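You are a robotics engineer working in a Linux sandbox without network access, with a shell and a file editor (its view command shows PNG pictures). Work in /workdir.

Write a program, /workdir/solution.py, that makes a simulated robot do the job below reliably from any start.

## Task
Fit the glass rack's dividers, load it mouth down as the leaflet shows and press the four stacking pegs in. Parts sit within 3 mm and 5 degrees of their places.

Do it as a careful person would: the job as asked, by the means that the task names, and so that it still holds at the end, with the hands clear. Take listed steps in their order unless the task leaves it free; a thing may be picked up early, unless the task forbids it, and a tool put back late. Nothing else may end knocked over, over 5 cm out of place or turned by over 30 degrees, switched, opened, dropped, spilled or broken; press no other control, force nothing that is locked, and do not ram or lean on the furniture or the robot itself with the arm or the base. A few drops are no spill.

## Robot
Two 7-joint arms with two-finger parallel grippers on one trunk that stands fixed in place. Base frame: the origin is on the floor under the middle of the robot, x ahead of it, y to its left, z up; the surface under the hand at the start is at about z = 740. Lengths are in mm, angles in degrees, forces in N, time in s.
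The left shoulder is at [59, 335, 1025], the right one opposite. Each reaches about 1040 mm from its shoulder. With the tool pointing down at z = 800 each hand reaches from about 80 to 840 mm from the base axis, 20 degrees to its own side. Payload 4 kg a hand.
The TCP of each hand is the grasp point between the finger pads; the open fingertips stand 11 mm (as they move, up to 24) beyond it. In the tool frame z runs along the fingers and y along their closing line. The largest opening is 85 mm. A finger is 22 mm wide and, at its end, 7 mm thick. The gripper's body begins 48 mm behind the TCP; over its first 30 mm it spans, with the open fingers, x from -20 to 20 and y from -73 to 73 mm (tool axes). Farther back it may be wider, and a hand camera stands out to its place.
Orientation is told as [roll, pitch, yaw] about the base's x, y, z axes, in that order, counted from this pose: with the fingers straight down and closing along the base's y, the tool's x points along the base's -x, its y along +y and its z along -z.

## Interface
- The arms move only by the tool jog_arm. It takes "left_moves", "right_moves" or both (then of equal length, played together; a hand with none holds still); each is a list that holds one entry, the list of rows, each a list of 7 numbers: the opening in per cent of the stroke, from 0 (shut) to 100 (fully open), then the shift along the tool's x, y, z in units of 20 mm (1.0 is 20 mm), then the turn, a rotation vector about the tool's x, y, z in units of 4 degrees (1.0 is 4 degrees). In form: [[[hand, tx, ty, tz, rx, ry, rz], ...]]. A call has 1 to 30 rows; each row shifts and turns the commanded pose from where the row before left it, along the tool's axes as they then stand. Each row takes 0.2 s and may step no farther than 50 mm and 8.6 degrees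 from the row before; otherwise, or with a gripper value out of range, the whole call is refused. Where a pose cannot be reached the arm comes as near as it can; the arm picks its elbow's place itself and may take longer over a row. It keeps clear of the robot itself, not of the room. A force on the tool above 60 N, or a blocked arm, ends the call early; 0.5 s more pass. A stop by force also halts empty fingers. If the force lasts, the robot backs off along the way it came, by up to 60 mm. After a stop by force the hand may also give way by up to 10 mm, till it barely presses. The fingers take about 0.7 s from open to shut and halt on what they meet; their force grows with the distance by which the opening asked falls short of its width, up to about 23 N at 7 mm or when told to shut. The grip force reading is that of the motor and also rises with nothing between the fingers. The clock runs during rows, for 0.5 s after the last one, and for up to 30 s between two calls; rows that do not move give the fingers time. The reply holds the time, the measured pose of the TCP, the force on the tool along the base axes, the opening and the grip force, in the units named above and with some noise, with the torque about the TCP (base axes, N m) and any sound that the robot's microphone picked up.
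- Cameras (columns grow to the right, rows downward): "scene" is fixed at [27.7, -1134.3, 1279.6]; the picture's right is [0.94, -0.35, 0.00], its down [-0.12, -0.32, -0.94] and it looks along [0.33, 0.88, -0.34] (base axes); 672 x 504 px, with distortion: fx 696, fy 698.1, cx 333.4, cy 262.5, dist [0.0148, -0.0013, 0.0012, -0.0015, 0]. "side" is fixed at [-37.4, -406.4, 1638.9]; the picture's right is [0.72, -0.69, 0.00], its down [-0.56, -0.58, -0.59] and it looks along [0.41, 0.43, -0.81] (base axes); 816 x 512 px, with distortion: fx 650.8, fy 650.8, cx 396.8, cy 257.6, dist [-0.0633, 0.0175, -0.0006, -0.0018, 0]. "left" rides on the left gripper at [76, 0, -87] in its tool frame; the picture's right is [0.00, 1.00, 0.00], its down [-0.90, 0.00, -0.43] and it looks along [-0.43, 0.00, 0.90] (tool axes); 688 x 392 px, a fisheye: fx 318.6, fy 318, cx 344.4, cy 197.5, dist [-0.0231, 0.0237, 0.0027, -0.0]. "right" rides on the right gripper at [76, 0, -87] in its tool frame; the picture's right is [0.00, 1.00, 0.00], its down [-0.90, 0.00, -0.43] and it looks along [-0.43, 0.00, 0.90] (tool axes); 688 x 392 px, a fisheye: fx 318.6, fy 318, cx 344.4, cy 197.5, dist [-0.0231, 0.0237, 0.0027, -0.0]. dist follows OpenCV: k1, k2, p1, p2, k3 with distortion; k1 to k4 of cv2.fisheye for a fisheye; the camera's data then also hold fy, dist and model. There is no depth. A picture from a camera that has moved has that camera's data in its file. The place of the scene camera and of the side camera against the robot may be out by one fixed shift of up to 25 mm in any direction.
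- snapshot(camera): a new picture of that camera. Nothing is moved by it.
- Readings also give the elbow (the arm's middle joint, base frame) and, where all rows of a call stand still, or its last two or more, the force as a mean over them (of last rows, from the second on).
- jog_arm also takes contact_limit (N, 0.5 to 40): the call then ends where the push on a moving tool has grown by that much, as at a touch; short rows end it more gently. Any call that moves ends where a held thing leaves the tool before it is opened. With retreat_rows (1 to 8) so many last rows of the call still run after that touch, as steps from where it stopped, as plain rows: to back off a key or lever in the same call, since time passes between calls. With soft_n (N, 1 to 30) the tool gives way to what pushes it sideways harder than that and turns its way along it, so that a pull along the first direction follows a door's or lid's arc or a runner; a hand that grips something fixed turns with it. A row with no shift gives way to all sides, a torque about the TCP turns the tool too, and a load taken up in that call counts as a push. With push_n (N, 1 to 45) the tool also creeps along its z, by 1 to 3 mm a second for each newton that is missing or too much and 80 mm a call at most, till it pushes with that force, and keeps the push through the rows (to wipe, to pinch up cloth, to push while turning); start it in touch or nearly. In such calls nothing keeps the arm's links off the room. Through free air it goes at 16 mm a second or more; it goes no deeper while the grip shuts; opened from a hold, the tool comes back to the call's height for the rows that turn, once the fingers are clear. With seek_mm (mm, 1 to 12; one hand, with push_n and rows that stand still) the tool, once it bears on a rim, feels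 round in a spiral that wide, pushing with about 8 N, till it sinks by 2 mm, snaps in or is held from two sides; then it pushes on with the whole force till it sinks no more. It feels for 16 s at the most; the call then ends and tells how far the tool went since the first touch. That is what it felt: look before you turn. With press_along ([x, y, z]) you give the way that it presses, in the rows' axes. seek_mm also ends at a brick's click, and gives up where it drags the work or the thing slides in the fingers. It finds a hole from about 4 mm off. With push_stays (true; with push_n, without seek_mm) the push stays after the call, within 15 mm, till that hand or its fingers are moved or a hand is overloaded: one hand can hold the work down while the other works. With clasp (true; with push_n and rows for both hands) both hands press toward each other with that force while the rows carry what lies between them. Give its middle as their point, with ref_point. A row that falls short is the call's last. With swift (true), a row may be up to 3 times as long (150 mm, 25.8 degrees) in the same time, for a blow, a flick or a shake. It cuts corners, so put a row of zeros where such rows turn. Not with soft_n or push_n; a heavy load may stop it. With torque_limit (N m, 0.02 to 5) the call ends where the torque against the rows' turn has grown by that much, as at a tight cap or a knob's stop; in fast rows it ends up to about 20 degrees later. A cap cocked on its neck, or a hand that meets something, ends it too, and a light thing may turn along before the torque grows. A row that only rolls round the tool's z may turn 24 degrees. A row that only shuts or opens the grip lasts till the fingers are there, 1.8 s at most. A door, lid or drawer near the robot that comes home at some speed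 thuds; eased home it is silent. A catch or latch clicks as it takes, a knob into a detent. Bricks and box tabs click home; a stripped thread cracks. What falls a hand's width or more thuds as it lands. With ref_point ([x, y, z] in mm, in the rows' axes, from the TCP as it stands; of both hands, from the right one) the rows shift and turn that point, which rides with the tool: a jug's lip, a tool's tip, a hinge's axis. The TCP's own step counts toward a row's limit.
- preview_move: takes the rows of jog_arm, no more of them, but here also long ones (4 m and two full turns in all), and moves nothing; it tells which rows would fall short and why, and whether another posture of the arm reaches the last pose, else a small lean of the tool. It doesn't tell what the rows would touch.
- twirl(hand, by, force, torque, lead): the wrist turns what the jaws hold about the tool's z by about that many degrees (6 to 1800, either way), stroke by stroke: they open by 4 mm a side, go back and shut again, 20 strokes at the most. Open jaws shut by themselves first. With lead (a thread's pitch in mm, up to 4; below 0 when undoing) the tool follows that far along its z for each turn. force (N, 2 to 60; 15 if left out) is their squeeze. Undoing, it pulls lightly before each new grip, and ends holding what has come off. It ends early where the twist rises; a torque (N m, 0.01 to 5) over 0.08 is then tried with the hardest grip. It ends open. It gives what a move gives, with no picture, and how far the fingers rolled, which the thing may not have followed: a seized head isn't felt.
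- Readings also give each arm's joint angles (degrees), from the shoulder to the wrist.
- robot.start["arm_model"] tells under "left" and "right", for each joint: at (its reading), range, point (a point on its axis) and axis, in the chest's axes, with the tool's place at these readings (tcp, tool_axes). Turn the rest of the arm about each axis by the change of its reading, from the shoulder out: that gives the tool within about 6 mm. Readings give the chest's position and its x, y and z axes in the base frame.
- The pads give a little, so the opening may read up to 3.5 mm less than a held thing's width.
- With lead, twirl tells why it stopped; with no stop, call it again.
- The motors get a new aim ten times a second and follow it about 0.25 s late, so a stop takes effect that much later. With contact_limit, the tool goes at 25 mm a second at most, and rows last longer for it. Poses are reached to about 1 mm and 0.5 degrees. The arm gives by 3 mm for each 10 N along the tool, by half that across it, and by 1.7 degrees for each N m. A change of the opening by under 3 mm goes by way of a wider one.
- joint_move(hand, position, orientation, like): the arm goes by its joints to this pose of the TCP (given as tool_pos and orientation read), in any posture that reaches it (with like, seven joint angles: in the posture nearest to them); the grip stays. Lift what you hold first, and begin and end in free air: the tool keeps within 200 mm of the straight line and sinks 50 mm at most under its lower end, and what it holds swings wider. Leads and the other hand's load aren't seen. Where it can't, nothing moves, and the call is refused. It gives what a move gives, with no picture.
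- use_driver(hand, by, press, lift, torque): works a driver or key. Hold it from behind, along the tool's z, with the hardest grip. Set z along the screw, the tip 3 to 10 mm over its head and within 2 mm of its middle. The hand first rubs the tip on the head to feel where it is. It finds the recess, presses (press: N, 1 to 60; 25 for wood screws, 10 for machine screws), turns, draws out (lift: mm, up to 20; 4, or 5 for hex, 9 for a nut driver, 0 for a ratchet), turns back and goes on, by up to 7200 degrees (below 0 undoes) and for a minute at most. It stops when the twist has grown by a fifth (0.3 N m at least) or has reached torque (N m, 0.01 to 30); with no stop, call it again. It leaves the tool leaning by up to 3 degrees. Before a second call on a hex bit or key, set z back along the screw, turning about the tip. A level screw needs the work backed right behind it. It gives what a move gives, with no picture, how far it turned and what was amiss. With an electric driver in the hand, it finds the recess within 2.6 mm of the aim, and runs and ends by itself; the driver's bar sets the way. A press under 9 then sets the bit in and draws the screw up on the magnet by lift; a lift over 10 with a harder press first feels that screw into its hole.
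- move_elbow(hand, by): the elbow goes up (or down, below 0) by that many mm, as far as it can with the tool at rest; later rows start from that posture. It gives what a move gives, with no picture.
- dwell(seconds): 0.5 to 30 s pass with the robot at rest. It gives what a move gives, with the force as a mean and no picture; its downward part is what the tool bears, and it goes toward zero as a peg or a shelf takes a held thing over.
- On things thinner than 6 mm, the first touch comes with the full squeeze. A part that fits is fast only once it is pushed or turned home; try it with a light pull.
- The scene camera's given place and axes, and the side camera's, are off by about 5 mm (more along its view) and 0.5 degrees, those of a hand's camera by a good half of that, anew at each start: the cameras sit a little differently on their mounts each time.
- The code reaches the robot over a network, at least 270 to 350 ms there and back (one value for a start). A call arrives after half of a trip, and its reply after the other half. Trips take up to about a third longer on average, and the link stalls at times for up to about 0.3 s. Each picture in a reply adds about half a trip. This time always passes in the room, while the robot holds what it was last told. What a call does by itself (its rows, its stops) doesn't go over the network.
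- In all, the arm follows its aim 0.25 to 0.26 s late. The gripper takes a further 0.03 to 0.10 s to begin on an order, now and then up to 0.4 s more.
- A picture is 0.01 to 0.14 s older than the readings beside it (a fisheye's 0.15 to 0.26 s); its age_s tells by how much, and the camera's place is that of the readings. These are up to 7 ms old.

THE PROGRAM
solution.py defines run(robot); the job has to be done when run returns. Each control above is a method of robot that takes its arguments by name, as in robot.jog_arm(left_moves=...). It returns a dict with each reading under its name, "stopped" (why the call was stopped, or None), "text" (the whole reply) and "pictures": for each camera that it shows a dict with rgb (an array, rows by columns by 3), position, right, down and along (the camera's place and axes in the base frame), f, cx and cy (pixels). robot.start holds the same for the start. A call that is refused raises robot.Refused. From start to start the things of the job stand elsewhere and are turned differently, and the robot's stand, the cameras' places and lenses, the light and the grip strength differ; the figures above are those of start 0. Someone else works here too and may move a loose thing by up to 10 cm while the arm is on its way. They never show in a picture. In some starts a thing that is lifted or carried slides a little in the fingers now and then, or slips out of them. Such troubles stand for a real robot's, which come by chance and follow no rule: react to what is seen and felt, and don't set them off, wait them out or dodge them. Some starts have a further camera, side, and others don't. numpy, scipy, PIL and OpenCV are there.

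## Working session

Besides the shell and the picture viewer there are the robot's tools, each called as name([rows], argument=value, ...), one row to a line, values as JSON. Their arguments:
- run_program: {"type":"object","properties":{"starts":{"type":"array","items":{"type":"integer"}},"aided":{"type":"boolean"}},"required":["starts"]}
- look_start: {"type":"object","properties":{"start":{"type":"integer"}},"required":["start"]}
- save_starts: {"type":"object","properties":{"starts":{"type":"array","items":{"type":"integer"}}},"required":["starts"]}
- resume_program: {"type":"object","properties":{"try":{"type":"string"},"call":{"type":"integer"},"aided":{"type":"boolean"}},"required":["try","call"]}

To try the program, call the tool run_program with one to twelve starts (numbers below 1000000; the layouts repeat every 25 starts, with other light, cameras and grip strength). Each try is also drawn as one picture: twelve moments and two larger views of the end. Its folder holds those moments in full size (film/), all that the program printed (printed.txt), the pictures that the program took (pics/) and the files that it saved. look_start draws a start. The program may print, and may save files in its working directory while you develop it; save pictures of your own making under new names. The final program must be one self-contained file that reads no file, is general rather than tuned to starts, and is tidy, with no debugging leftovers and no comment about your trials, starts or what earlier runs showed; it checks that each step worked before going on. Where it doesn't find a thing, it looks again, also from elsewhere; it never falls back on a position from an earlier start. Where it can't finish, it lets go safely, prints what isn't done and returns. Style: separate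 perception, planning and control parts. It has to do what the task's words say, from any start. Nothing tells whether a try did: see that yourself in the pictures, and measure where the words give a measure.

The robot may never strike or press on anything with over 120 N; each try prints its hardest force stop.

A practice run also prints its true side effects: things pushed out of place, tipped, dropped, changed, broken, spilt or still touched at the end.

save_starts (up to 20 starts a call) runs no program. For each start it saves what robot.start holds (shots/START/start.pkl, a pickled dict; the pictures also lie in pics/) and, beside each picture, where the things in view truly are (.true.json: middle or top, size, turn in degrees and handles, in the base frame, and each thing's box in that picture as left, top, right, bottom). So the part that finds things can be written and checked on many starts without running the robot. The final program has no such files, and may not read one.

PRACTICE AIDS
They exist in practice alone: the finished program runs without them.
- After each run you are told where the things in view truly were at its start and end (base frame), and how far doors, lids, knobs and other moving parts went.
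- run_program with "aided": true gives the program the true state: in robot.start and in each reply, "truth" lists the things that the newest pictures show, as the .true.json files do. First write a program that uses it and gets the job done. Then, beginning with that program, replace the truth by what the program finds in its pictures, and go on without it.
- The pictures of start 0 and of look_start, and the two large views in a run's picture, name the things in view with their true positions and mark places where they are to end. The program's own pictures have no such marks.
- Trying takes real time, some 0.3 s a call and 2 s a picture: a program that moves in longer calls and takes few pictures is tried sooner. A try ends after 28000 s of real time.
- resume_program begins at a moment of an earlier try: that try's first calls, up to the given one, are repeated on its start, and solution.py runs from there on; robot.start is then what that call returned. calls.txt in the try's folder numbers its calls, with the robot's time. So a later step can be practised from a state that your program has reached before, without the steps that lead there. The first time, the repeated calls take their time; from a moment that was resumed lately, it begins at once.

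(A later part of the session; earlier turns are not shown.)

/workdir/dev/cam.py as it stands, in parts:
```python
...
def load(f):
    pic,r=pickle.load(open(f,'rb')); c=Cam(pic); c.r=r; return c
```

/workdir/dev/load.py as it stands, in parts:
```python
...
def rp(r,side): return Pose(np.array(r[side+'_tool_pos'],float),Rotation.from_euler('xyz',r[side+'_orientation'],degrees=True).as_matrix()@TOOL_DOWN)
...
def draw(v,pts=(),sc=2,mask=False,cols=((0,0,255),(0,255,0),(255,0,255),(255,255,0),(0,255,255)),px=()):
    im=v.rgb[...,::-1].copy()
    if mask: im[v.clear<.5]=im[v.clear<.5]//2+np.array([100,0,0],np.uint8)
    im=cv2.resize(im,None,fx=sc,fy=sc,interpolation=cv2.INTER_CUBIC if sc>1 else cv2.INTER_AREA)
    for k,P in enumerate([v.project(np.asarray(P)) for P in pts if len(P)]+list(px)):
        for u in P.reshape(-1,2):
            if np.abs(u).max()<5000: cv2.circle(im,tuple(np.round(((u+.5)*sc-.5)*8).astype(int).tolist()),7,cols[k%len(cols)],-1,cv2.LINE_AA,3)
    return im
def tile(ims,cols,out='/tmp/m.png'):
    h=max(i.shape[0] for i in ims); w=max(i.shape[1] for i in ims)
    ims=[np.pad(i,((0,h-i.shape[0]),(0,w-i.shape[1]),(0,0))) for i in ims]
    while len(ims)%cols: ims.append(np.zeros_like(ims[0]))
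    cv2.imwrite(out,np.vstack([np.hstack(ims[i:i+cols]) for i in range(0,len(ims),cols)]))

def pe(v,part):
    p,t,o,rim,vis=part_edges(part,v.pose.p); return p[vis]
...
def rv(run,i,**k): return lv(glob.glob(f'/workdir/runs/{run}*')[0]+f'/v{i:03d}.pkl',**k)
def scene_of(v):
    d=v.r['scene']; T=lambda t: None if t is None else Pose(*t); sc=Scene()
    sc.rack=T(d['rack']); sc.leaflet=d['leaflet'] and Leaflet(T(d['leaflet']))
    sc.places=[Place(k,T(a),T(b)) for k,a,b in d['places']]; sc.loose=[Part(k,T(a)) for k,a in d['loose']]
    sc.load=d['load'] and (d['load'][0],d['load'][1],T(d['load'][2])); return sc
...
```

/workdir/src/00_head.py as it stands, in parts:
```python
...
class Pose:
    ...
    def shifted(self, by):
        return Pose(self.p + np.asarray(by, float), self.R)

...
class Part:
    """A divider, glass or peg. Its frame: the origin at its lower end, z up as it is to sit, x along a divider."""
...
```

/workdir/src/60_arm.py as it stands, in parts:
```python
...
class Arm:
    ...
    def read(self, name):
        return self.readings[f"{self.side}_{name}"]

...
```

```bash
cd /workdir/runs/009_start1; grep -v '^     ' log.txt | cut -c1-230 | head -150
```

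```text
CAL left 6 [-0.74, -2.98, -1.41, -0.13, 0.12, 0.04, 0.0, 0.0, 0.35] rack [559.9  -0.1 740. ] ax[  0   0 100] yaw0.1 (2.1s)
CAL right 6 [2.5, 0.51, 4.64, -0.04, -0.09, 0.21, -0.25, 0.13, 1.78] rack [559.9  -0.1 740. ] ax[  0   0 100] yaw0.0 (2.1s)
SURVEY leaflet [714.  13. 740.] ax[  0   0 100] yaw0.0
  green [ 646. -280.  786.] t0 f0.97 | green [ 547.4 -195.4  785.9] t0 f0.86 | green [ 444.2 -360.   785.5] t0 f0.83 | brass [ 647.6 -197.   783. ] t0 f0.85 | brass [ 446.  -276.4  783.8] t0 f0.82 | brass [ 544.6 -361.6  782.8] t0
PLAN left blue at [570.4 311.3 772.3] tilt 0 cost 2.8 open 24 tool [570.1 301.3 797.7] [-0.1 -0.4 89.1] end [592.9 -10.1 798.4] [ 0. -0. 90.] (0.1s)
  recheck b[ 0.7 -0.3  0. ]:0.83 b[0.7 0.2 0. ]:0.93 y[ 0.6 -0.1 -0. ]:0.91 y[0.3 0.1 0. ]:0.88 (0.2s)
HELD blue w 2.7 in hand [-10.2  -0.   52.2] ax[   0    0 -100] yaw179.8 (0.5s)
  rack [559.8  -0.5] 0.04 share 0.86 (0.0s)
  INHAND blue [-10.8  -0.2  53.6] ax[   0    0 -100] yaw180.0 fit 0.88 (0.2s)
  slid 1.6 (0.3s)
  rack [559.8  -0.1] 0.01 share 0.76 (0.0s)
MEASURE blue [33.  0.] err [1.2 0.6] fit 0.89 d [ 0.6 -0.8 -0.7] (0.2s)
PLAN left blue at [681.2 309.5 771.6] tilt 0 cost -0.9 open 24 tool [680.9 299.5 797. ] [-0.1 -0.2 89. ] end [526.8 -10.1 798.4] [ 0. -0. 90.] (0.1s)
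  recheck b[-0.2  0.1  0.1]:0.93 y[-0.3 -0.   0. ]:0.89 p[-1.  -0.8 -0.4]:0.62 (0.2s)
HELD blue w 3.0 in hand [-10.   -0.   52.9] ax[   0    0 -100] yaw-0.2 (0.5s)
  rack [559.8  -0.3] 0.06 share 0.91 (0.0s)
  INHAND blue [-10.9   0.2  52.6] ax[   0    0 -100] yaw-0.0 fit 0.85 (0.2s)
  slid 1.1 (0.3s)
!! SETBACK in put_in : the blue divider met something on its way in
  rack [560.   -0.4] 0.05 share 0.80 (0.0s)
  INHAND blue [-2.1 -0.3 53.8] ax[-29   0 -96] yaw-0.0 fit 0.83 (0.4s)
  slid 31.9 (0.5s)
  rack [559.6  -0.3] 0.06 share 0.89 (0.0s)
  INHAND blue [-3.2 -0.3 54.3] ax[-29   0 -96] yaw0.3 fit 0.79 (0.1s)
  slid 1.5 (0.2s)
!! SETBACK in put_in : the blue divider met something on its way in
!! SETBACK in post_lookout : there is no free way for the right hand
!! SETBACK in post_lookout : there is no free way for the right hand
  rack [559.9  -0.2] 0.00 share 0.81 (0.0s)
  INHAND blue [ 8.  -0.2 56.1] ax[-56   0 -83] yaw0.8 fit 0.80 (0.2s)
  slid 35.9 (0.3s)
  rack [559.9  -0.6] 0.09 share 0.87 (0.0s)
MEASURE blue [-33.   0.] err [2.2 0.3] fit 0.99 d [ 0.5 -2.  -0.7] (0.2s)
PLAN left yellow at [515.8 312.3 772.9] tilt 0 cost 4.1 open 24 tool [515.9 322.3 798.2] [ -0.1  -0.  269.1] end [569.9 -33.6 798.4] [  0.   -0.  180.1] (0.1s)
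  recheck y[ 0.6  0.2 -0. ]:0.91 y[ 0.7  0.3 -0.3]:1.00 (0.1s)
HELD yellow w 3.1 in hand [-9.5  0.  53.3] ax[   0    0 -100] yaw-0.3 (0.4s)
  rack [560.   -0.3] 0.16 share 0.91 (0.0s)
  INHAND yellow [-9.1  0.1 54.2] ax[   0    0 -100] yaw-0.1 fit 0.89 (0.1s)
  slid 1.8 (0.2s)
  rack [560.   -0.4] 0.16 share 0.89 (0.0s)
MEASURE yellow [  0. -33.] err [0.7 0.5] fit 0.93 d [-0.5 -0.2  0.4] (0.2s)
PLAN left yellow at [626.3 310.5 772. ] tilt 0 cost 10.3 open 24 tool [626.3 320.5 797.4] [ -0.1  -0.2 269.2] end [569.9  32.6 798.4] [  0.   -0.  180.2] (0.1s)
  recheck y[0.5 0.3 0. ]:1.00 (0.1s)
HELD yellow w 2.9 in hand [-10.   -0.   52.3] ax[   0    0 -100] yaw180.0 (0.4s)
  rack [559.9  -0.4] 0.22 share 0.91 (0.0s)
  INHAND yellow [-10.2   0.1  53.3] ax[   1    0 -100] yaw-180.0 fit 0.93 (0.1s)
  slid 1.9 (0.2s)
  rack [559.7  -0.5] 0.22 share 0.89 (0.0s)
MEASURE yellow [ 0. 33.] err [0.6 0.4] fit 0.88 d [-0.  -0.3  0.5] (0.2s)
  preview NO (0.0s)
  preview NO (0.0s)
  preview NO (0.0s)
  preview NO (0.0s)
  preview NO (0.0s)
PLAN right clear at [ 447.7 -193.6  789.4] tilt 0 cost 37.5 open 66 tool [ 450.3 -193.6  823.1] [ 0. 15.  0.] end [627.8 -68.1 823.7] [ 10.6  10.6 -44.8] (1.7s)
  recheck g[-0.1 -0.2  0.2]:1.00 b[-0.1 -0.4 -0.1]:0.89 p[ 0.6 -0.2 -0.2]:0.67 c[-0.5 -0.4 -0.1]:0.62 (0.2s)
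HELD clear w 45.0 in hand [-17.4  -0.   76.2] ax[ 26   0 -97] yaw179.6 (2.1s)
  rack [560.3  -0.8] 0.26 share 0.81 (0.0s)
  INHAND clear [-17.6   0.9  77.1] ax[ 26   0 -96] yaw179.6 fit 0.56 (0.4s)
  slid 1.4 (0.5s)
  rack [560.6  -1. ] 0.56 share 0.83 (0.0s)
MEASURE clear [66. 66.] err [1.6 0.1] fit 0.63 d [0.1 1.1 1.1] (0.1s)
PLAN right clear at [ 546.4 -278.7  789. ] tilt 0 cost 9.7 open 66 tool [ 546.4 -278.7  823. ] [  -0.    0. -135.] end [626.6  -0.4 824. ] [   0.    -0.  -119.4] (1.1s)
  recheck g[0.4 0.2 0.1]:1.00 g[0.3 0.5 0.5]:0.99 g[-0.4  0.1 -0.1]:1.00 b[0.1 0.4 0. ]:0.94 b[-0.1 -0.1 -0.2]:0.91 c[0.1 0.8 0.4]:0.89 c[0.3 0.6 0.1]:0.74 (0.2s)
HELD clear w 44.9 in hand [-0.1 -0.  78.1] ax[   0    0 -100] yaw45.2 (1.4s)
  rack [560.   -0.3] 0.12 share 0.86 (0.0s)
  INHAND clear [-0.5  0.2 77.6] ax[   0    0 -100] yaw45.2 fit 0.56 (0.4s)
  slid 0.7 (0.5s)
  rack [560.3  -0.3] 0.15 share 0.85 (0.0s)
MEASURE clear [66.  0.] err [1.2 0.5] fit 0.67 d [0.  0.2 1.2] (0.1s)
PLAN right clear at [ 645.2 -362.7  789.3] tilt 0 cost 11.3 open 66 tool [ 645.2 -362.7  823.3] [  -0.    0. -135.] end [626.4 -66.1 824. ] [   0.    -0.  -119.9] (0.5s)
  recheck g[ 0.  -0.3  0.5]:0.98 b[-0.4 -0.   0.1]:0.93 c[-0.1 -0.6  0.1]:0.62 (0.1s)
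HELD clear w 45.0 in hand [-0.8 -0.2 79. ] ax[   0    0 -100] yaw44.7 (1.0s)
  rack [559.9  -0.6] 0.21 share 0.84 (0.0s)
  INHAND clear [-1.2 -0.  78.1] ax[   1    0 -100] yaw44.7 fit 0.63 (0.4s)
  slid 1.3 (0.4s)
  rack [560.   -0.5] 0.19 share 0.84 (0.0s)
MEASURE clear [ 66. -66.] err [1.6 0.5] fit 0.69 d [-0.3 -0.5  1.5] (0.1s)
PLAN right green at [ 547.6 -195.   786.6] tilt 0 cost 2.6 open 66 tool [ 547.6 -195.   823.4] [  -0.    0. -120.] end [559.8  65.5 824. ] [   0.    -0.  -119.8] (1.3s)
  recheck g[-0.2  0.5 -0.3]:1.00 g[-0.   0.  -0.1]:0.91 b[0.  0.4 0.3]:0.95 b[-0.2 -0.2 -0.2]:0.93 (0.1s)
HELD green w 43.8 in hand [-0.3 -0.1 79.5] ax[   0    0 -100] yaw59.9 (1.7s)
  rack [560.3  -0.4] 0.21 share 0.81 (0.0s)
  INHAND green [-0.2  0.2 79.6] ax[   0    0 -100] yaw59.9 fit 0.71 (0.2s)
  slid 0.4 (0.3s)
  rack [560.1  -0.3] 0.18 share 0.84 (0.0s)
MEASURE green [ 0. 66.] err [0.8 0.1] fit 0.76 d [ 0.2 -0.3  0.6] (0.2s)
PLAN right green at [ 646.1 -279.6  786.3] tilt 0 cost 5.7 open 66 tool [ 646.1 -279.6  823.1] [  -0.    0. -120.] end [560.1  -0.3 824. ] [   0.    -0.  -119.8] (1.3s)
  recheck g[ 0.2 -0.5  0.1]:0.96 b[ 0.4 -0.4  0.6]:0.60 b[-0.2 -0.3  0. ]:0.81 (0.1s)
HELD green w 44.0 in hand [ 0.1 -0.1 78. ] ax[   0    0 -100] yaw59.8 (1.8s)
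  rack [560.3  -0.4] 0.15 share 0.84 (0.0s)
  INHAND green [ 0.2  0.5 77.5] ax[  -3    0 -100] yaw59.8 fit 0.57 (0.5s)
  slid 2.9 (0.6s)
  rack [560.1  -0.6] 0.13 share 0.89 (0.0s)
MEASURE green [0. 0.] err [0.8 0.1] fit 0.70 d [-0.4  0.   0.7] (0.2s)
PLAN right green at [ 443.8 -360.   785.4] tilt 0 cost 9.7 open 66 tool [ 443.8 -360.   822.3] [  -0.    0. -120.] end [560.2 -66.6 824. ] [   0.    -0.  -119.9] (0.9s)
  recheck g[0.6 0.  0. ]:0.85 b[ 0.3 -0.3  0.7]:0.75 b[0.9 0.5 0.1]:0.96 (0.2s)
HELD green w 44.0 in hand [-0.2 -0.2 79. ] ax[   1    1 -100] yaw59.8 (1.6s)
  rack [560.1  -0.5] 0.22 share 0.87 (0.0s)
  INHAND green [ 0.3 -0.2 78. ] ax[  -1    1 -100] yaw59.8 fit 0.79 (0.2s)
  slid 1.5 (0.3s)
  rack [560.2  -0.6] 0.20 share 0.87 (0.0s)
MEASURE green [  0. -66.] err [0.8 0.1] fit 0.78 d [-0.3 -0.4  0.6] (0.2s)
PLAN right brass at [ 648.  -197.   783.8] tilt 0 cost 7.6 open 66 tool [ 648.  -197.   823.8] [  -0.    0. -120.] end [494.   65.2 824. ] [   0.    -0.  -119.8] (1.7s)
  recheck b[-0.2  0.3 -0.1]:0.87 (0.1s)
HELD brass w 45.3 in hand [-0.7 -0.1 79.3] ax[   0    0 -100] yaw60.1 (2.0s)
  rack [560.1  -0.3] 0.18 share 0.72 (0.0s)
  INHAND brass [-1.1  0.5 80.6] ax[  -1    0 -100] yaw60.1 fit 0.51 (0.5s)
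  slid 1.8 (0.6s)
  rack [560.2  -0.1] 0.12 share 0.78 (0.0s)
MEASURE brass [-66.  66.] err [0.6 0.3] fit 0.59 d [0.2 0.4 0.3] (0.2s)
PLAN right brass at [ 446.1 -276.9  784.3] tilt 0 cost 10.8 open 66 tool [ 446.1 -276.9  824.3] [  -0.    0. -120.] end [494.2  -0.2 824. ] [   0.    -0.  -119.9] (1.8s)
  recheck b[ 0.4  0.5 -0.4]:0.84 b[ 0.3  0.  -0.2]:1.00 (0.1s)
HELD brass w 45.5 in hand [-0.2 -0.  78.1] ax[   1    0 -100] yaw60.2 (2.2s)
  rack [560.1  -0.4] 0.08 share 0.82 (0.0s)
  INHAND brass [ 0.   0.  78.5] ax[   0    0 -100] yaw60.2 fit 0.48 (0.5s)
  slid 0.7 (0.6s)
  rack [560.1  -0.8] 0.09 share 0.86 (0.0s)
MEASURE brass [-66.   0.] err [0.9 0.1] fit 0.66 d [-0.5  0.1  0.7] (0.2s)
PLAN right brass at [ 545.1 -361.4  782.7] tilt 0 cost 13.9 open 66 tool [ 545.1 -361.4  822.6] [  -0.    0. -120.] end [494.2 -66.9 824. ] [   0.    -0.  -119.9] (0.7s)
  recheck b[-0.5 -0.1  0.1]:0.87 (0.1s)
HELD brass w 45.3 in hand [-0.   0.1 78.5] ax[   0    0 -100] yaw59.6 (1.1s)
  rack [560.2  -0.5] 0.19 share 0.94 (0.0s)
  INHAND brass [ 0.2  0.9 78.1] ax[  -1   -1 -100] yaw59.6 fit 0.66 (0.1s)
  slid 1.1 (0.2s)
  rack [559.9  -0.5] 0.16 share 0.93 (0.0s)
MEASURE brass [-66. -66.] err [1.1 0.4] fit 0.82 d [-0.5 -0.   1. ] (0.2s)
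  preview NO (0.0s)
  preview NO (0.0s)
  preview NO (0.0s)
  preview NO (0.0s)
  preview NO (0.0s)
  preview NO (0.0s)
  preview NO (0.0s)
  preview NO (0.0s)
  preview NO (0.0s)
  preview NO (0.0s)
RELAY PLAN right peg at [395.2 -94.2 767.6] tilt 0 cost 6.4 open 40 tool [395.2 -94.2 789.5] [   0.    0. -120.] end [ 547.7 -195.1  794.6] [   0.   -0. -120.] (0.5s)
  recheck p[ 0.2 -0.5 -0.5]:0.87 (0.1s)
HELD peg w 18.8 in hand [-0.5 -0.  49.6] ax[   0    0 -100] yaw59.8 (0.8s)
  INHAND peg [-0.3  0.2 49.2] ax[  -1    0 -100] yaw59.8 fit 0.35 (0.3s)
  slid 0.6 (0.4s)
PLAN right peg at [ 547.7 -195.1  772.7] tilt 0 cost -5.0 open 40 tool [ 547.7 -195.1  794.6] [   0.   -0. -120.] end [451.6 107.2 835.7] [   0.    -0.  -104.8] (0.2s)
  recheck p[ 0.7  0.6 -0.2]:0.97 (0.1s)
HELD peg w 18.8 in hand [ 0.4  0.1 49.8] ax[   0    0 -100] yaw59.7 (0.5s)
  rack [560.4  -0.2] 0.19 share 0.84 (0.0s)
  INHAND peg [ 0.3  0.3 50.2] ax[   3   -1 -100] yaw59.7 fit 0.62 (0.3s)
  slid 2.0 (0.4s)
!! SETBACK in put_in : the right hand did not get where it was sent
  preview NO (0.0s)
  preview NO (0.0s)
```

View /workdir/runs/009_start1/film.png

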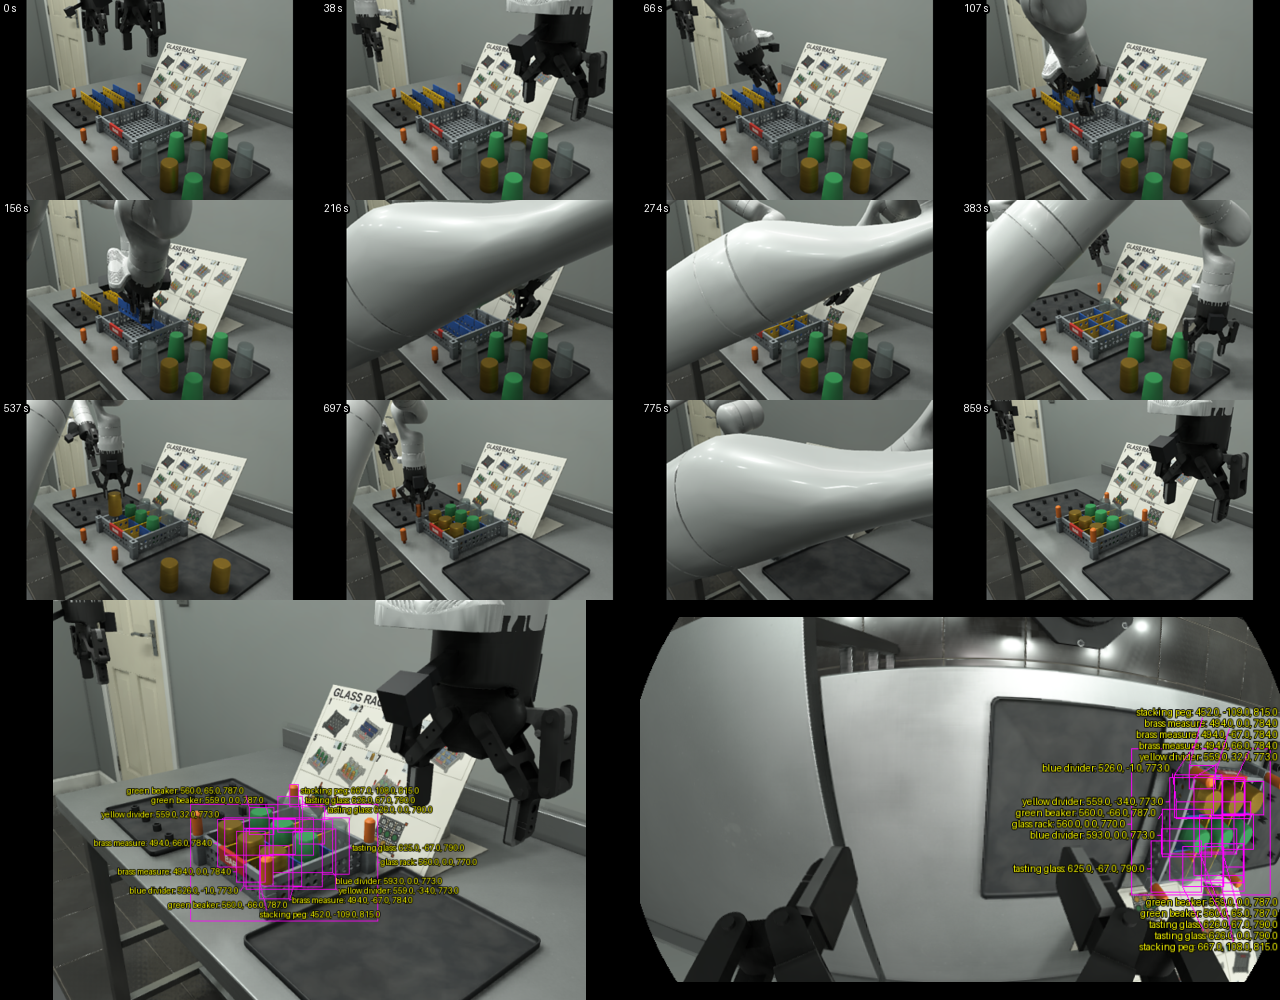

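```bash
cd /workdir/runs/009_start1; grep -v '^     ' log.txt | cut -c1-200 | tail -n +151 | uniq -c | head -90
```

```text
      2   preview NO (0.0s)
      1 PLAN right peg at [371.3  68.4 769.5] tilt 0 cost 12.8 open 40 tool [371.3  68.4 791.4] [  -0.    0. -105.] end [ 668.7 -107.8  835.7] [   0.    -0.  -104.8] (0.1s)
      1   recheck p[ 1.3  0.1 -0.4]:0.72 (0.1s)
      1 HELD peg w 18.8 in hand [-0.3 -0.2 49.6] ax[   0    1 -100] yaw74.9 (0.7s)
      1   rack [559.8  -0.7] 0.29 share 0.91 (0.0s)
      1   INHAND peg [-0.1  0.  47.9] ax[   2    1 -100] yaw74.9 fit 0.79 (0.2s)
      1   slid 2.2 (0.3s)
      1 !! SETBACK in put_in : the right hand did not get where it was sent
      1 PLAN left peg at [795.1 340.4 769.6] tilt 0 cost 12.4 open 40 tool [791.9 340.4 791.1] [  0. -15.  -0.] end [ 449.1 -109.2  835.3] [  0.1 -15.    0.3] (0.2s)
      1   recheck p[-0.1  1.5 -0.5]:0.88 (0.1s)
      1 HELD peg w 18.9 in hand [10.   0.1 48.1] ax[-26   0 -97] yaw-179.8 (0.5s)
      1   rack [558.8  -0.7] 0.34 share 0.77 (0.1s)
      1   INHAND peg [10.   0.3 48.4] ax[-23   0 -97] yaw-179.8 fit 0.91 (0.2s)
      1   slid 1.6 (0.3s)
      1 !! SETBACK in put_in : the left hand did not get where it was sent
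      1 PLAN left peg at [509.1 475.9 767.2] tilt 0 cost -0.3 open 40 tool [509.1 475.9 789. ] [ 0. -0. -0.] end [666.1 107.9 835.7] [ 0.  -0.   0.3] (0.3s)
      1   recheck p[ 1.1 -0.3 -0.4]:1.00 (0.1s)
      1 HELD peg w 18.8 in hand [-0.3  0.  49.6] ax[   0    0 -100] yaw-180.0 (0.6s)
      1   rack [559.8  -0.4] 0.34 share 0.91 (0.0s)
      1   INHAND peg [ 0.5  0.  49.1] ax[  -2    0 -100] yaw-180.0 fit 0.70 (0.2s)
      1   slid 0.9 (0.3s)
      1 !! SETBACK in put_in : the left hand did not get where it was sent
      1   rack [559.8  -0.6] 0.27 share 0.88 (0.0s)
      1 MEASURE blue [33.  0.] err [2.3 0.1] fit 0.76 d [ 0.7 -1.4 -1.7] (0.2s)
      1 MEASURE blue [-33.   0.] err [3.5 5.9] fit 0.91 d [ 2.9 -1.5 -1.3] (0.1s)
      1 MEASURE yellow [ 0. 33.] err [2.3 2. ] fit 0.68 d [-0.5 -1.4  1.7] (0.1s)
      1 MEASURE yellow [  0. -33.] err [1.6 0.6] fit 0.67 d [-0.2 -0.1  1.6] (0.1s)
      1 MEASURE clear [66. 66.] err [0.9 0.7] fit 0.60 d [-0.2  0.6  0.6] (0.1s)
      1 MEASURE clear [66.  0.] err [1.5 0. ] fit 0.60 d [-0.6 -0.1  1.4] (0.1s)
      1 MEASURE clear [ 66. -66.] err [1.7 0.8] fit 0.64 d [-1.5 -0.4  0.6] (0.1s)
      1 MEASURE green [ 0. 66.] err [0.5 0.4] fit 0.73 d [ 0.2 -0.3  0.3] (0.1s)
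      1 MEASURE green [0. 0.] err [0.9 0.3] fit 0.65 d [-0.5  0.1  0.7] (0.1s)
      1 MEASURE green [  0. -66.] err [0.5 0.2] fit 0.78 d [-0.3  0.1  0.4] (0.1s)
      1 MEASURE brass [-66.  66.] err [1.3 0.5] fit 0.76 d [0.2 1.2 0.6] (0.0s)
      1 MEASURE brass [-66.   0.] err [2.  0.3] fit 0.59 d [-0.5  0.2  2. ] (0.1s)
      1 MEASURE brass [-66. -66.] err [1.2 0.2] fit 0.75 d [-0.6  0.   1.1] (0.0s)
      1 MEASURE peg [108. 108.] err [0.7 1.1] fit 0.93 d [0.1 0.3 0.7] (0.1s)
      1 MEASURE peg [ 108. -108.] err [0.8 1. ] fit 0.97 d [ 0.2 -0.2  0.8] (0.0s)
      1 MEASURE peg [-108.  108.] err [2.8 0.4] fit 0.81 d [-0.1 -0.1  2.8] (0.0s)
      1 MEASURE peg [-108. -108.] err [2.1 0.5] fit 0.87 d [0.1 0.3 2.1] (0.0s)
      8 !! SETBACK in choose_fetch : no blue divider was found where a hand can take it
      1 END 15
```

```bash
cd /workdir/runs/009_start1; n=$(grep -n 'PLAN left blue at \[570' log.txt | cut -d: -f1); sed -n "$n,+85p" log.txt | cut -c1-220
```

```text
PLAN left blue at [570.4 311.3 772.3] tilt 0 cost 2.8 open 24 tool [570.1 301.3 797.7] [-0.1 -0.4 89.1] end [592.9 -10.1 798.4] [ 0. -0. 90.] (0.1s)
     #44 r t94.6 n24 [ 437.3 -142.5  959.2] e [-0.4  0.3 -0.5] [ 27. -32. -50.] F [ 0.9 -0.5  0.3] w 85.3   
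     #45 l t98.9 n17 [569.5 301.5 888. ] e [0.  0.1 0.4] [-0. -0. 89.] F [ 0.3 -0.2  0.1] w 24.2   
     look v019 left [569.5 301.5 888. ] call 46
  recheck b[ 0.7 -0.3  0. ]:0.83 b[0.7 0.2 0. ]:0.93 y[ 0.6 -0.1 -0. ]:0.91 y[0.3 0.1 0. ]:0.88 (0.2s)
     #47 l t101.2 n3 [570.2 301.6 840.2] e [-0.3  0.   0.5] [-0. -0. 89.] F [ 0.4  0.8 -0.4] w 24.2   
     look v020 left [570.2 301.6 840.2] call 48
     #49 l t104.7 n10 [570.  301.5 796.9] e [-0.9 -0.1 -0.3] [-0. -0. 89.] F [-0.4  0.4 -0.3] w 24.2 {'contact_limit': 4.0}  
     #50 l t106.4 n2 [570.5 301.5 797.4] e [-0.  -0.1  0.3] [-0. -0. 89.] F [-1.1  0.5  0.3] w 2.7   
HELD blue w 2.7 in hand [-10.2  -0.   52.2] ax[   0    0 -100] yaw179.8 (0.5s)
     #52 l t111.4 n19 [593.8 -11.  869. ] e [ 0.9 -0.7 -1.1] [-0. -0. 90.] F [ 0.4  0.2 -0.7] w 2.7   
     look v021 left [593.8 -11.  869. ] call 53
     look v022 right [ 437.3 -142.5  959.6] call 54
  rack [559.8  -0.5] 0.04 share 0.86 (0.0s)
  INHAND blue [-10.8  -0.2  53.6] ax[   0    0 -100] yaw180.0 fit 0.88 (0.2s)
  slid 1.6 (0.3s)
     #55 l t114.0 n2 [592.4 -11.6 859.9] e [-0.3 -0.4 -0.7] [-0. -0. 90.] F [ 0.2 -0.1 -0.5] w 2.7   
     #56 l t115.3 n2 [593.  -11.  860.8] e [ 0.1 -0.1 -0.2] [-0.  0. 90.] F [-0.1  0.7 -0.7] w 2.7   
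     #57 l t118.6 n12 [592.8 -10.8 808.6] e [ 0.2  0.3 -0.1] [ 0.  0. 90.] F [ 1.6 -0.8 -0.5] w 2.7 {'contact_limit': 10.0}  
     #58 l t120.2 n4 [593.2 -11.6 799.3] e [ 0.6 -0.2  3.6] [ 0. -0. 90.] F [0.3 0.7 3.8] w 2.7 {'contact_limit': 10.0}  
     #59 l t122.1 n2 [593.1 -11.6 799.3] e [ 0.5 -0.2  3.6] [ 0.  0. 90.] F [ 0.9 -0.4 -0.1] w 14.1   
     #60 l t124.3 n7 [592.4 -12.6 885.8] e [-0.4 -1.1 -1.3] [ 0.  0. 90.] F [ 0.2 -0.7 -1. ] w 14.1   
     look v023 left [592.4 -12.6 885.8] call 61
     look v024 right [ 437.3 -142.5  959.6] call 62
  rack [559.8  -0.1] 0.01 share 0.76 (0.0s)
MEASURE blue [33.  0.] err [1.2 0.6] fit 0.89 d [ 0.6 -0.8 -0.7] (0.2s)
PLAN left blue at [681.2 309.5 771.6] tilt 0 cost -0.9 open 24 tool [680.9 299.5 797. ] [-0.1 -0.2 89. ] end [526.8 -10.1 798.4] [ 0. -0. 90.] (0.1s)
     #64 l t131.0 n19 [ 419.4  450.4 1039.5] e [-0.6  0.5 -0.5] [ 0. -0.  0.] F [1.2 0.6 0.7] w 14.1   
     #66 r t133.8 n8 [ 429.9 -187.4  960.4] e [ 0.3 -0.1  0.7] [ 36. -21. -30.] F [ 0.3 -0.2  0.3] w 85.3   
     #67 l t138.1 n17 [679.8 297.9 887.6] e [-0.8 -1.8  0.7] [-0. -0. 89.] F [ 0.2 -0.3 -0.3] w 24.2   
     look v025 left [679.8 297.9 887.6] call 68
  recheck b[-0.2  0.1  0.1]:0.93 y[-0.3 -0.   0. ]:0.89 p[-1.  -0.8 -0.4]:0.62 (0.2s)
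     #69 l t140.2 n3 [680.7 298.6 839.1] e [ 0.1 -1.2  0.1] [-0.  0. 89.] F [-0.4  0.8  1. ] w 24.2   
     look v026 left [680.7 298.6 839.1] call 70
     #71 l t142.1 n2 [680.4 300.4 838.5] e [ 0.3 -0.   0.1] [-0. -1. 89.] F [ 0.5 -0.6 -0.1] w 24.2   
     #72 l t144.9 n10 [679.3 300.2 795.8] e [-1.1  0.5 -0.6] [-0. -1. 89.] F [0.  1.1 0.1] w 24.2 {'contact_limit': 4.0}  
     #73 l t146.2 n2 [681.7 299.4 797. ] e [0.4 0.1 0.2] [-0. -1. 89.] F [-0.1 -0.4 -1.1] w 24.2   
     #74 l t147.9 n2 [681.1 299.6 797. ] e [-0.3  0.3  0.1] [-0. -1. 89.] F [-1.4  0.4 -1.3] w 3.0   
HELD blue w 3.0 in hand [-10.   -0.   52.9] ax[   0    0 -100] yaw-0.2 (0.5s)
     #76 l t153.2 n20 [526.8  -9.9 871.3] e [0.1 0.2 0.5] [-0.  0. 90.] F [ 0.   0.5 -0.3] w 2.9   
     look v027 left [526.8  -9.9 871.3] call 77
     look v028 right [ 429.8 -187.3  960.4] call 78
  rack [559.8  -0.3] 0.06 share 0.91 (0.0s)
  INHAND blue [-10.9   0.2  52.6] ax[   0    0 -100] yaw-0.0 fit 0.85 (0.2s)
  slid 1.1 (0.3s)
     #79 l t155.7 n2 [527.4 -10.3 859.4] e [ 0.4  0.8 -0.2] [-0.  0. 90.] F [-0.1  0.1  0. ] w 2.9   
     #80 l t157.0 n2 [526.6 -11.2 860.3] e [-0.1  0.3  0.5] [ 0. -0. 90.] F [ 0.   0.3 -0.3] w 2.9   
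     #81 l t159.7 n12 [526.7 -11.  827.5] e [-0.3  0.3 20.2] [-0. -0. 90.] F [0.3 0.2 2. ] w 2.9 {'contact_limit': 10.0} stopped in row 9 (left hand): the force on the tool changed by as much as was asked; the commanded 
     #82 l t161.1 n5 [526.8 -11.  827.6] e [-0.2  0.1 20. ] [-0.  0. 90.] F [-1.   0.5  0.6] w 2.9 {'contact_limit': 10.0} stopped in row 3 (left hand): the force on the tool changed by as much as was asked; the commande
     #83 l t163.1 n6 [526.8 -12.1 870.5] e [-0.2 -1.  -0.1] [ 0. -0. 90.] F [ 0.1  0.1 -0.1] w 2.9   
!! SETBACK in put_in : the blue divider met something on its way in
     #85 l t164.7 n2 [527.1 -11.6 870. ] e [ 0.1 -0.5 -0.6] [-0.  0. 90.] F [-0.6  1.3 -0.4] w 2.9   
     look v029 left [527.1 -11.6 870. ] call 86
     look v030 right [ 429.9 -187.3  960.4] call 87
  rack [560.   -0.4] 0.05 share 0.80 (0.0s)
  INHAND blue [-2.1 -0.3 53.8] ax[-29   0 -96] yaw-0.0 fit 0.83 (0.4s)
  slid 31.9 (0.5s)
     #90 r t169.2 n6 [ 464.  -202.1  960.5] e [ 0.1 -0.5  0.8] [ 40. -14. -20.] F [ 0.1  0.4 -0.2] w 85.3   
     #91 l t172.7 n13 [526.6 -17.6 868.2] e [-0.2  0.2 -0.7] [17.  0. 90.] F [-0.4 -1.1 -0.3] w 2.9   
     look v031 left [526.6 -17.6 868.2] call 92
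     look v032 right [ 464.  -202.1  960.5] call 93
  rack [559.6  -0.3] 0.06 share 0.89 (0.0s)
  INHAND blue [-3.2 -0.3 54.3] ax[-29   0 -96] yaw0.3 fit 0.79 (0.1s)
  slid 1.5 (0.2s)
     #94 l t175.2 n2 [525.7 -19.  857.9] e [-0.9  0.1 -0. ] [17.  0. 90.] F [ 0.2  0.3 -0.8] w 2.9   
     #95 l t176.5 n2 [527.1 -19.3 858.1] e [ 0.  -0.1  0.1] [17.  0. 90.] F [-0.5 -0.3 -0.1] w 2.9   
     #96 l t177.8 n2 [527.2 -19.2 858.2] e [ 0.6 -0.1  0.3] [17.  0. 90.] F [-0.1 -0.2  0.2] w 2.9   
     #97 l t179.0 n2 [525.5 -19.6 858.3] e [-0.7 -0.5  0.5] [17.  0. 90.] F [-0.5 -0.1  0.1] w 2.9   
     #98 l t181.8 n12 [527.4 -18.5 828.5] e [ 0.4  0.3 22.9] [17.  0. 91.] F [0.3 1.  1.4] w 3.3 {'contact_limit': 10.0} stopped in row 9 (left hand): the force on the tool changed by as much as was asked; the commanded 
     #99 l t183.2 n6 [527.3 -18.7 828.5] e [ 0.7  0.4 22.6] [17.  0. 91.] F [-0.4  0.9  1. ] w 3.3 {'contact_limit': 10.0} stopped in row 3 (left hand): the force on the tool changed by as much as was asked; the commande
     #100 l t185.2 n6 [526.  -18.9 869.5] e [-0.6  0.2  0.6] [17.  0. 90.] F [ 0.3  0.7 -0.5] w 2.6   
!! SETBACK in put_in : the blue divider met something on its way in
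!! SETBACK in post_lookout : there is no free way for the right hand
!! SETBACK in post_lookout : there is no free way for the right hand
     #104 l t193.8 n30 [526.6  17.1 965.5] e [-0.1  0.1  0.3] [-16.  -0. 263.] F [-0.5  0.2  0.5] w 2.6   
     #105 l t196.2 n7 [525.8  19.  869. ] e [-0.9  0.5  0.1] [-17.  -0. 270.] F [-0.2  0.5 -0.2] w 2.6   
     look v033 left [525.8  19.  869. ] call 106
     look v034 right [ 464.  -202.1  960.5] call 107
  rack [559.9  -0.2] 0.00 share 0.81 (0.0s)
  INHAND blue [ 8.  -0.2 56.1] ax[-56   0 -83] yaw0.8 fit 0.80 (0.2s)
  slid 35.9 (0.3s)
     #108 l t199.3 n4 [526.7  24.1 857.6] e [-0.1 -0.2 -0.4] [-34.  -0. 270.] F [0.3 0.2 0.6] w 2.6   
     #109 l t202.5 n12 [526.8  24.2 806. ] e [-0.1 -0.2 -0.2] [-34.  -0. 271.] F [ 1.1  1.1 -1. ] w 3.1 {'contact_limit': 10.0}  
     #110 l t204.2 n4 [526.9  23.9 798.1] e [ 0.1 -0.5  5. ] [-34.  -0. 271.] F [0.6 0.4 6. ] w 3.1 {'contact_limit': 10.0}  
     #111 l t206.1 n2 [526.7  24.  798.1] e [-0.1 -0.4  5. ] [-34.  -0. 271.] F [0.1 0.4 0.1] w 13.9   
     #112 l t208.4 n7 [526.3  24.6 883.7] e [-0.5  0.3 -1.4] [-34.  -1. 271.] F [ 0.4 -1.  -0.7] w 13.9   
```

```bash
cd /workdir/runs/009_start1; n=$(grep -n 'PLAN right peg at \[371' log.txt | cut -d: -f1); sed -n "$n,+75p" log.txt | cut -c1-330 | grep -v 'look v'
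```

```text
PLAN right peg at [371.3  68.4 769.5] tilt 0 cost 12.8 open 40 tool [371.3  68.4 791.4] [  -0.    0. -105.] end [ 668.7 -107.8  835.7] [   0.    -0.  -104.8] (0.1s)
     #438 l t711.2 n14 [675.9 102.9 957.5] e [-2.3  0.1 -0.9] [-42.   0.   0.] F [ 0.1  0.1 -0.2] w 85.2   
     #439 r t713.0 n5 [370.6  68.9 881.9] e [-0.7  0.5  0.5] [   0.   -0. -105.] F [ 0.   0.5 -0.3] w 40.4   
  recheck p[ 1.3  0.1 -0.4]:0.72 (0.1s)
     #441 r t715.2 n3 [372.6  68.5 832.3] e [-0.  -0.  -0.6] [   0.   -0. -105.] F [ 0.  -0.4  0.7] w 40.4   
     #443 r t718.7 n10 [373.   68.6 789.8] e [ 0.5  0.2 -0.4] [  -0.   -0. -105.] F [0.7 0.4 0.1] w 40.4 {'contact_limit': 4.0}  
     #444 r t720.4 n2 [373.   68.6 790. ] e [ 0.3  0.1 -0. ] [  -0.   -0. -105.] F [ 0.2  0.4 -0.4] w 18.8   
HELD peg w 18.8 in hand [-0.3 -0.2 49.6] ax[   0    1 -100] yaw74.9 (0.7s)
     #446 r t726.6 n24 [ 669.4 -106.4  865.3] e [ 0.7  1.1 -0.6] [  -0.   -0. -105.] F [-0.1 -0.2 -0.3] w 18.8   
  rack [559.8  -0.7] 0.29 share 0.91 (0.0s)
  INHAND peg [-0.1  0.  47.9] ax[   2    1 -100] yaw74.9 fit 0.79 (0.2s)
  slid 2.2 (0.3s)
     #449 r t729.2 n2 [ 668.5 -108.5  852.1] e [ 0.6  0.4 -0.1] [   1.   -0. -105.] F [0.8 0.5 0.2] w 18.8   
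     #450 r t730.6 n2 [ 668.5 -108.4  852. ] e [ 1.   0.7 -0.3] [   1.   -1. -105.] F [ 0.1  0.4 -0.9] w 18.8   
     #451 r t731.9 n2 [ 667.2 -109.5  852.7] e [-0.1 -0.2  0.2] [   1.   -1. -105.] F [-0.5  0.  -0.4] w 18.8   
     #452 r t733.1 n2 [ 667.8 -108.7  851.4] e [-0.1  0.  -0.7] [   1.   -0. -104.] F [-0.2 -0.3  0. ] w 18.8   
     #453 r t734.4 n2 [ 668.1 -108.8  852.9] e [0.1 0.1 0.2] [   1.   -1. -105.] F [ 0.  -0.2  0. ] w 18.8   
     #454 r t736.1 n4 [ 667.4 -107.9  843.7] e [-0.4  1.   1.6] [   1.   -0. -105.] F [ 1.4  1.6 -2.9] w 18.8 {'contact_limit': 4.0} stopped in row 4 (right hand): the force on the tool changed by as much as was asked; the commanded pose now l 
     #455 r t738.0 n5 [ 667.7 -107.8  836.6] e [0.3 0.1 9.4] [   1.   -0. -105.] F [-4.2 -0.9 10.2] w 18.8 {'contact_limit': 20.0}  {'heard': 'snap'}
     #456 r t739.5 n3 [ 668.1 -107.3  835.5] e [0.7 0.6 8.3] [   1.   -1. -105.] F [-7.3 -2.7 21.2] w 18.8 {'contact_limit': 20.0}  
     #457 r t741.4 n2 [ 668.4 -107.2  835.4] e [ 0.3  0.1 -0.1] [   1.   -1. -105.] F [ 0.5  0.  -0.3] w 29.5   
     #458 r t743.7 n7 [ 668.6 -107.3  910.2] e [  0.4  -0.  -15.3] [   1.   -0. -105.] F [ 0.3 -0.2 -0.3] w 29.5   
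!! SETBACK in put_in : the right hand did not get where it was sent
PLAN left peg at [795.1 340.4 769.6] tilt 0 cost 12.4 open 40 tool [791.9 340.4 791.1] [  0. -15.  -0.] end [ 449.1 -109.2  835.3] [  0.1 -15.    0.3] (0.2s)
     #461 r t750.5 n25 [ 497.6 -316.3  957.9] e [-0.6 -1.2 -0.6] [41.  7. 10.] F [0.7 0.3 0.4] w 84.9   
     #462 l t753.4 n10 [766.9 341.1 878.3] e [-1.7  0.7  0.3] [  0. -15.  -0.] F [ 0.4  0.3 -0.8] w 40.4   
  recheck p[-0.1  1.5 -0.5]:0.88 (0.1s)
     #464 l t755.6 n3 [780.9 341.7 831.1] e [ 0.  -0.2  0. ] [  0. -15.  -0.] F [ 0.6  0.8 -0.4] w 40.4   
     #466 l t757.5 n2 [781.6 342.3 829.4] e [-0.4  0.3 -0.3] [  0. -15.  -0.] F [1.  0.3 0.4] w 40.4   
     #467 l t760.3 n10 [793.2 341.8 789.4] e [0.  0.1 0. ] [ -0. -15.   0.] F [ 0.  -0.3  0. ] w 40.4 {'contact_limit': 4.0}  
     #468 l t762.0 n2 [793.2 341.8 789.3] e [ 0.   0.1 -0.1] [ -0. -15.   0.] F [-0.6  0.4 -0.6] w 18.9   
HELD peg w 18.9 in hand [10.   0.1 48.1] ax[-26   0 -97] yaw-179.8 (0.5s)
     #470 l t769.6 n30 [463.8 -29.3 889.7] e [1.2 0.3 0.4] [ -0. -15.   0.] F [ 1.2 -0.4 -0.8] w 18.9   
     #471 l t771.7 n6 [ 449.9 -108.6  866.3] e [0.5 0.6 1. ] [ -0. -15.   0.] F [1.1 0.1 0. ] w 18.9   
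  rack [558.8  -0.7] 0.34 share 0.77 (0.1s)
  INHAND peg [10.   0.3 48.4] ax[-23   0 -97] yaw-179.8 fit 0.91 (0.2s)
  slid 1.6 (0.3s)
     #474 l t774.4 n2 [ 449.9 -109.1  853.9] e [0.  0.3 0.3] [ -0. -14.   1.] F [-1.2  0.8 -0.3] w 18.9   
     #475 l t775.7 n2 [ 449.9 -109.   853.8] e [0.1 0.6 0.3] [ -0. -14.   0.] F [ 0.2  0.4 -0.4] w 18.9   
     #476 l t776.9 n2 [ 449.4 -109.9  854. ] e [-0.4 -0.2  0.6] [ -0. -14.   0.] F [-0.5  0.  -0.4] w 18.9   
     #477 l t778.2 n2 [ 449.9 -110.   852.7] e [-0.2 -0.7 -0.6] [ -0. -14.   1.] F [ 0.4  0.  -0.1] w 18.9   
     #478 l t779.4 n2 [ 450.6 -109.   853.9] e [ 0.6 -0.  -0.1] [ -0. -14.   0.] F [0.1 0.1 0.4] w 18.9   
     #479 l t781.3 n4 [ 450.3 -108.6  844.9] e [0.8 0.8 1.2] [ -0. -14.   0.] F [0.2 0.5 0.3] w 18.9 {'contact_limit': 4.0} stopped in row 4 (left hand): the force on the tool changed by as much as was asked; the commanded pose now li 
     #480 l t783.2 n5 [ 450.5 -108.4  836.3] e [0.2 0.2 7.7] [ -0. -14.   0.] F [-1.6  3.1 12. ] w 18.9 {'contact_limit': 20.0}  {'heard': 'snap'}
     #481 l t785.1 n2 [ 450.3 -108.4  836.4] e [-0.2  0.   0.1] [ -0. -14.   0.] F [0.  0.  0.5] w 29.7   
     #482 l t787.4 n7 [ 451.7 -107.9  919.2] e [ 1.3  0.5 -7.1] [ -0. -14.   0.] F [ 0.3 -0.3  0.1] w 29.7   
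!! SETBACK in put_in : the left hand did not get where it was sent
PLAN left peg at [509.1 475.9 767.2] tilt 0 cost -0.3 open 40 tool [509.1 475.9 789. ] [ 0. -0. -0.] end [666.1 107.9 835.7] [ 0.  -0.   0.3] (0.3s)
     #485 r t791.1 n9 [ 638.  -102.6  957.7] e [-0.9 -1.4 -0.8] [ 41.  -7. -10.] F [-0.4  0.2  0.9] w 84.9   
     #486 l t795.3 n17 [507.7 475.7 881.3] e [-1.4 -0.2  2.3] [ 0.  0. -0.] F [ 0.7 -0.5 -0.4] w 40.5   
  recheck p[ 1.1 -0.3 -0.4]:1.00 (0.1s)
     #488 l t797.3 n3 [509.2 475.3 832.1] e [-0.9 -0.2  1.5] [ 0.  0. -0.] F [0.2 0.4 0.1] w 40.5   
     #490 l t799.2 n2 [511.  476.1 830.1] e [-0.   0.3  1. ] [ 0. -0.  0.] F [-0.1  0.8  0.2] w 40.5   
     #491 l t802.1 n10 [510.3 475.5 788.5] e [-0.2  0.1  1.1] [-0.  0.  0.] F [-0.3  0.1 -0.3] w 40.5 {'contact_limit': 4.0}  
     #492 l t803.8 n2 [510.2 476.4 788.2] e [-0.2  1.   0.3] [-0. -0.  0.] F [ 0.4  0.3 -0.7] w 18.8   
HELD peg w 18.8 in hand [-0.3  0.  49.6] ax[   0    0 -100] yaw-180.0 (0.6s)
     #494 l t809.7 n22 [665.3 107.4 865.4] e [-0.6 -0.6 -0.4] [-0. -0.  0.] F [ 0.1  0.1 -1.6] w 18.8   
  rack [559.8  -0.4] 0.34 share 0.91 (0.0s)
  INHAND peg [ 0.5  0.  49.1] ax[  -2    0 -100] yaw-180.0 fit 0.70 (0.2s)
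  slid 0.9 (0.3s)
     #497 l t812.2 n2 [666.5 107.6 853.6] e [-0.4 -0.8  0.2] [-0. -1.  0.] F [ 0.  -0.6  0.3] w 18.8   
     #498 l t813.6 n2 [667.1 109.1 853.1] e [-0.1  0.3 -0.2] [-0. -1.  0.] F [ 0.6 -0.1 -0.3] w 18.8   
     #499 l t814.8 n2 [667.1 109.2 853.6] e [0.1 1.  0.1] [-0. -1. -0.] F [-0.7  1.  -0.5] w 18.8   
     #500 l t816.1 n2 [667.1 107.4 852.9] e [ 0.2 -0.3 -0.4] [ 0. -1.  1.] F [0.6 0.2 0.3] w 18.8   
```

```bash
cd /workdir; cat > /tmp/b.py <<'E'
exec(open('/workdir/dev/load.py').read())
ims=[]
for i in (27,28):
    v=rv('009_start1',i); sc=scene_of(v); side,kind,ih=sc.load
    T=rp(v.r,side).shifted(v.r['mount' if v.r['side']==side else 'other_mount'][6:])
    part=Part(kind,T@ih)
    ims.append(draw(v,[pe(v,part)[::2]],sc=2))
tile(ims,1)
E
python3 /tmp/b.py
```

```text
(no output)
```

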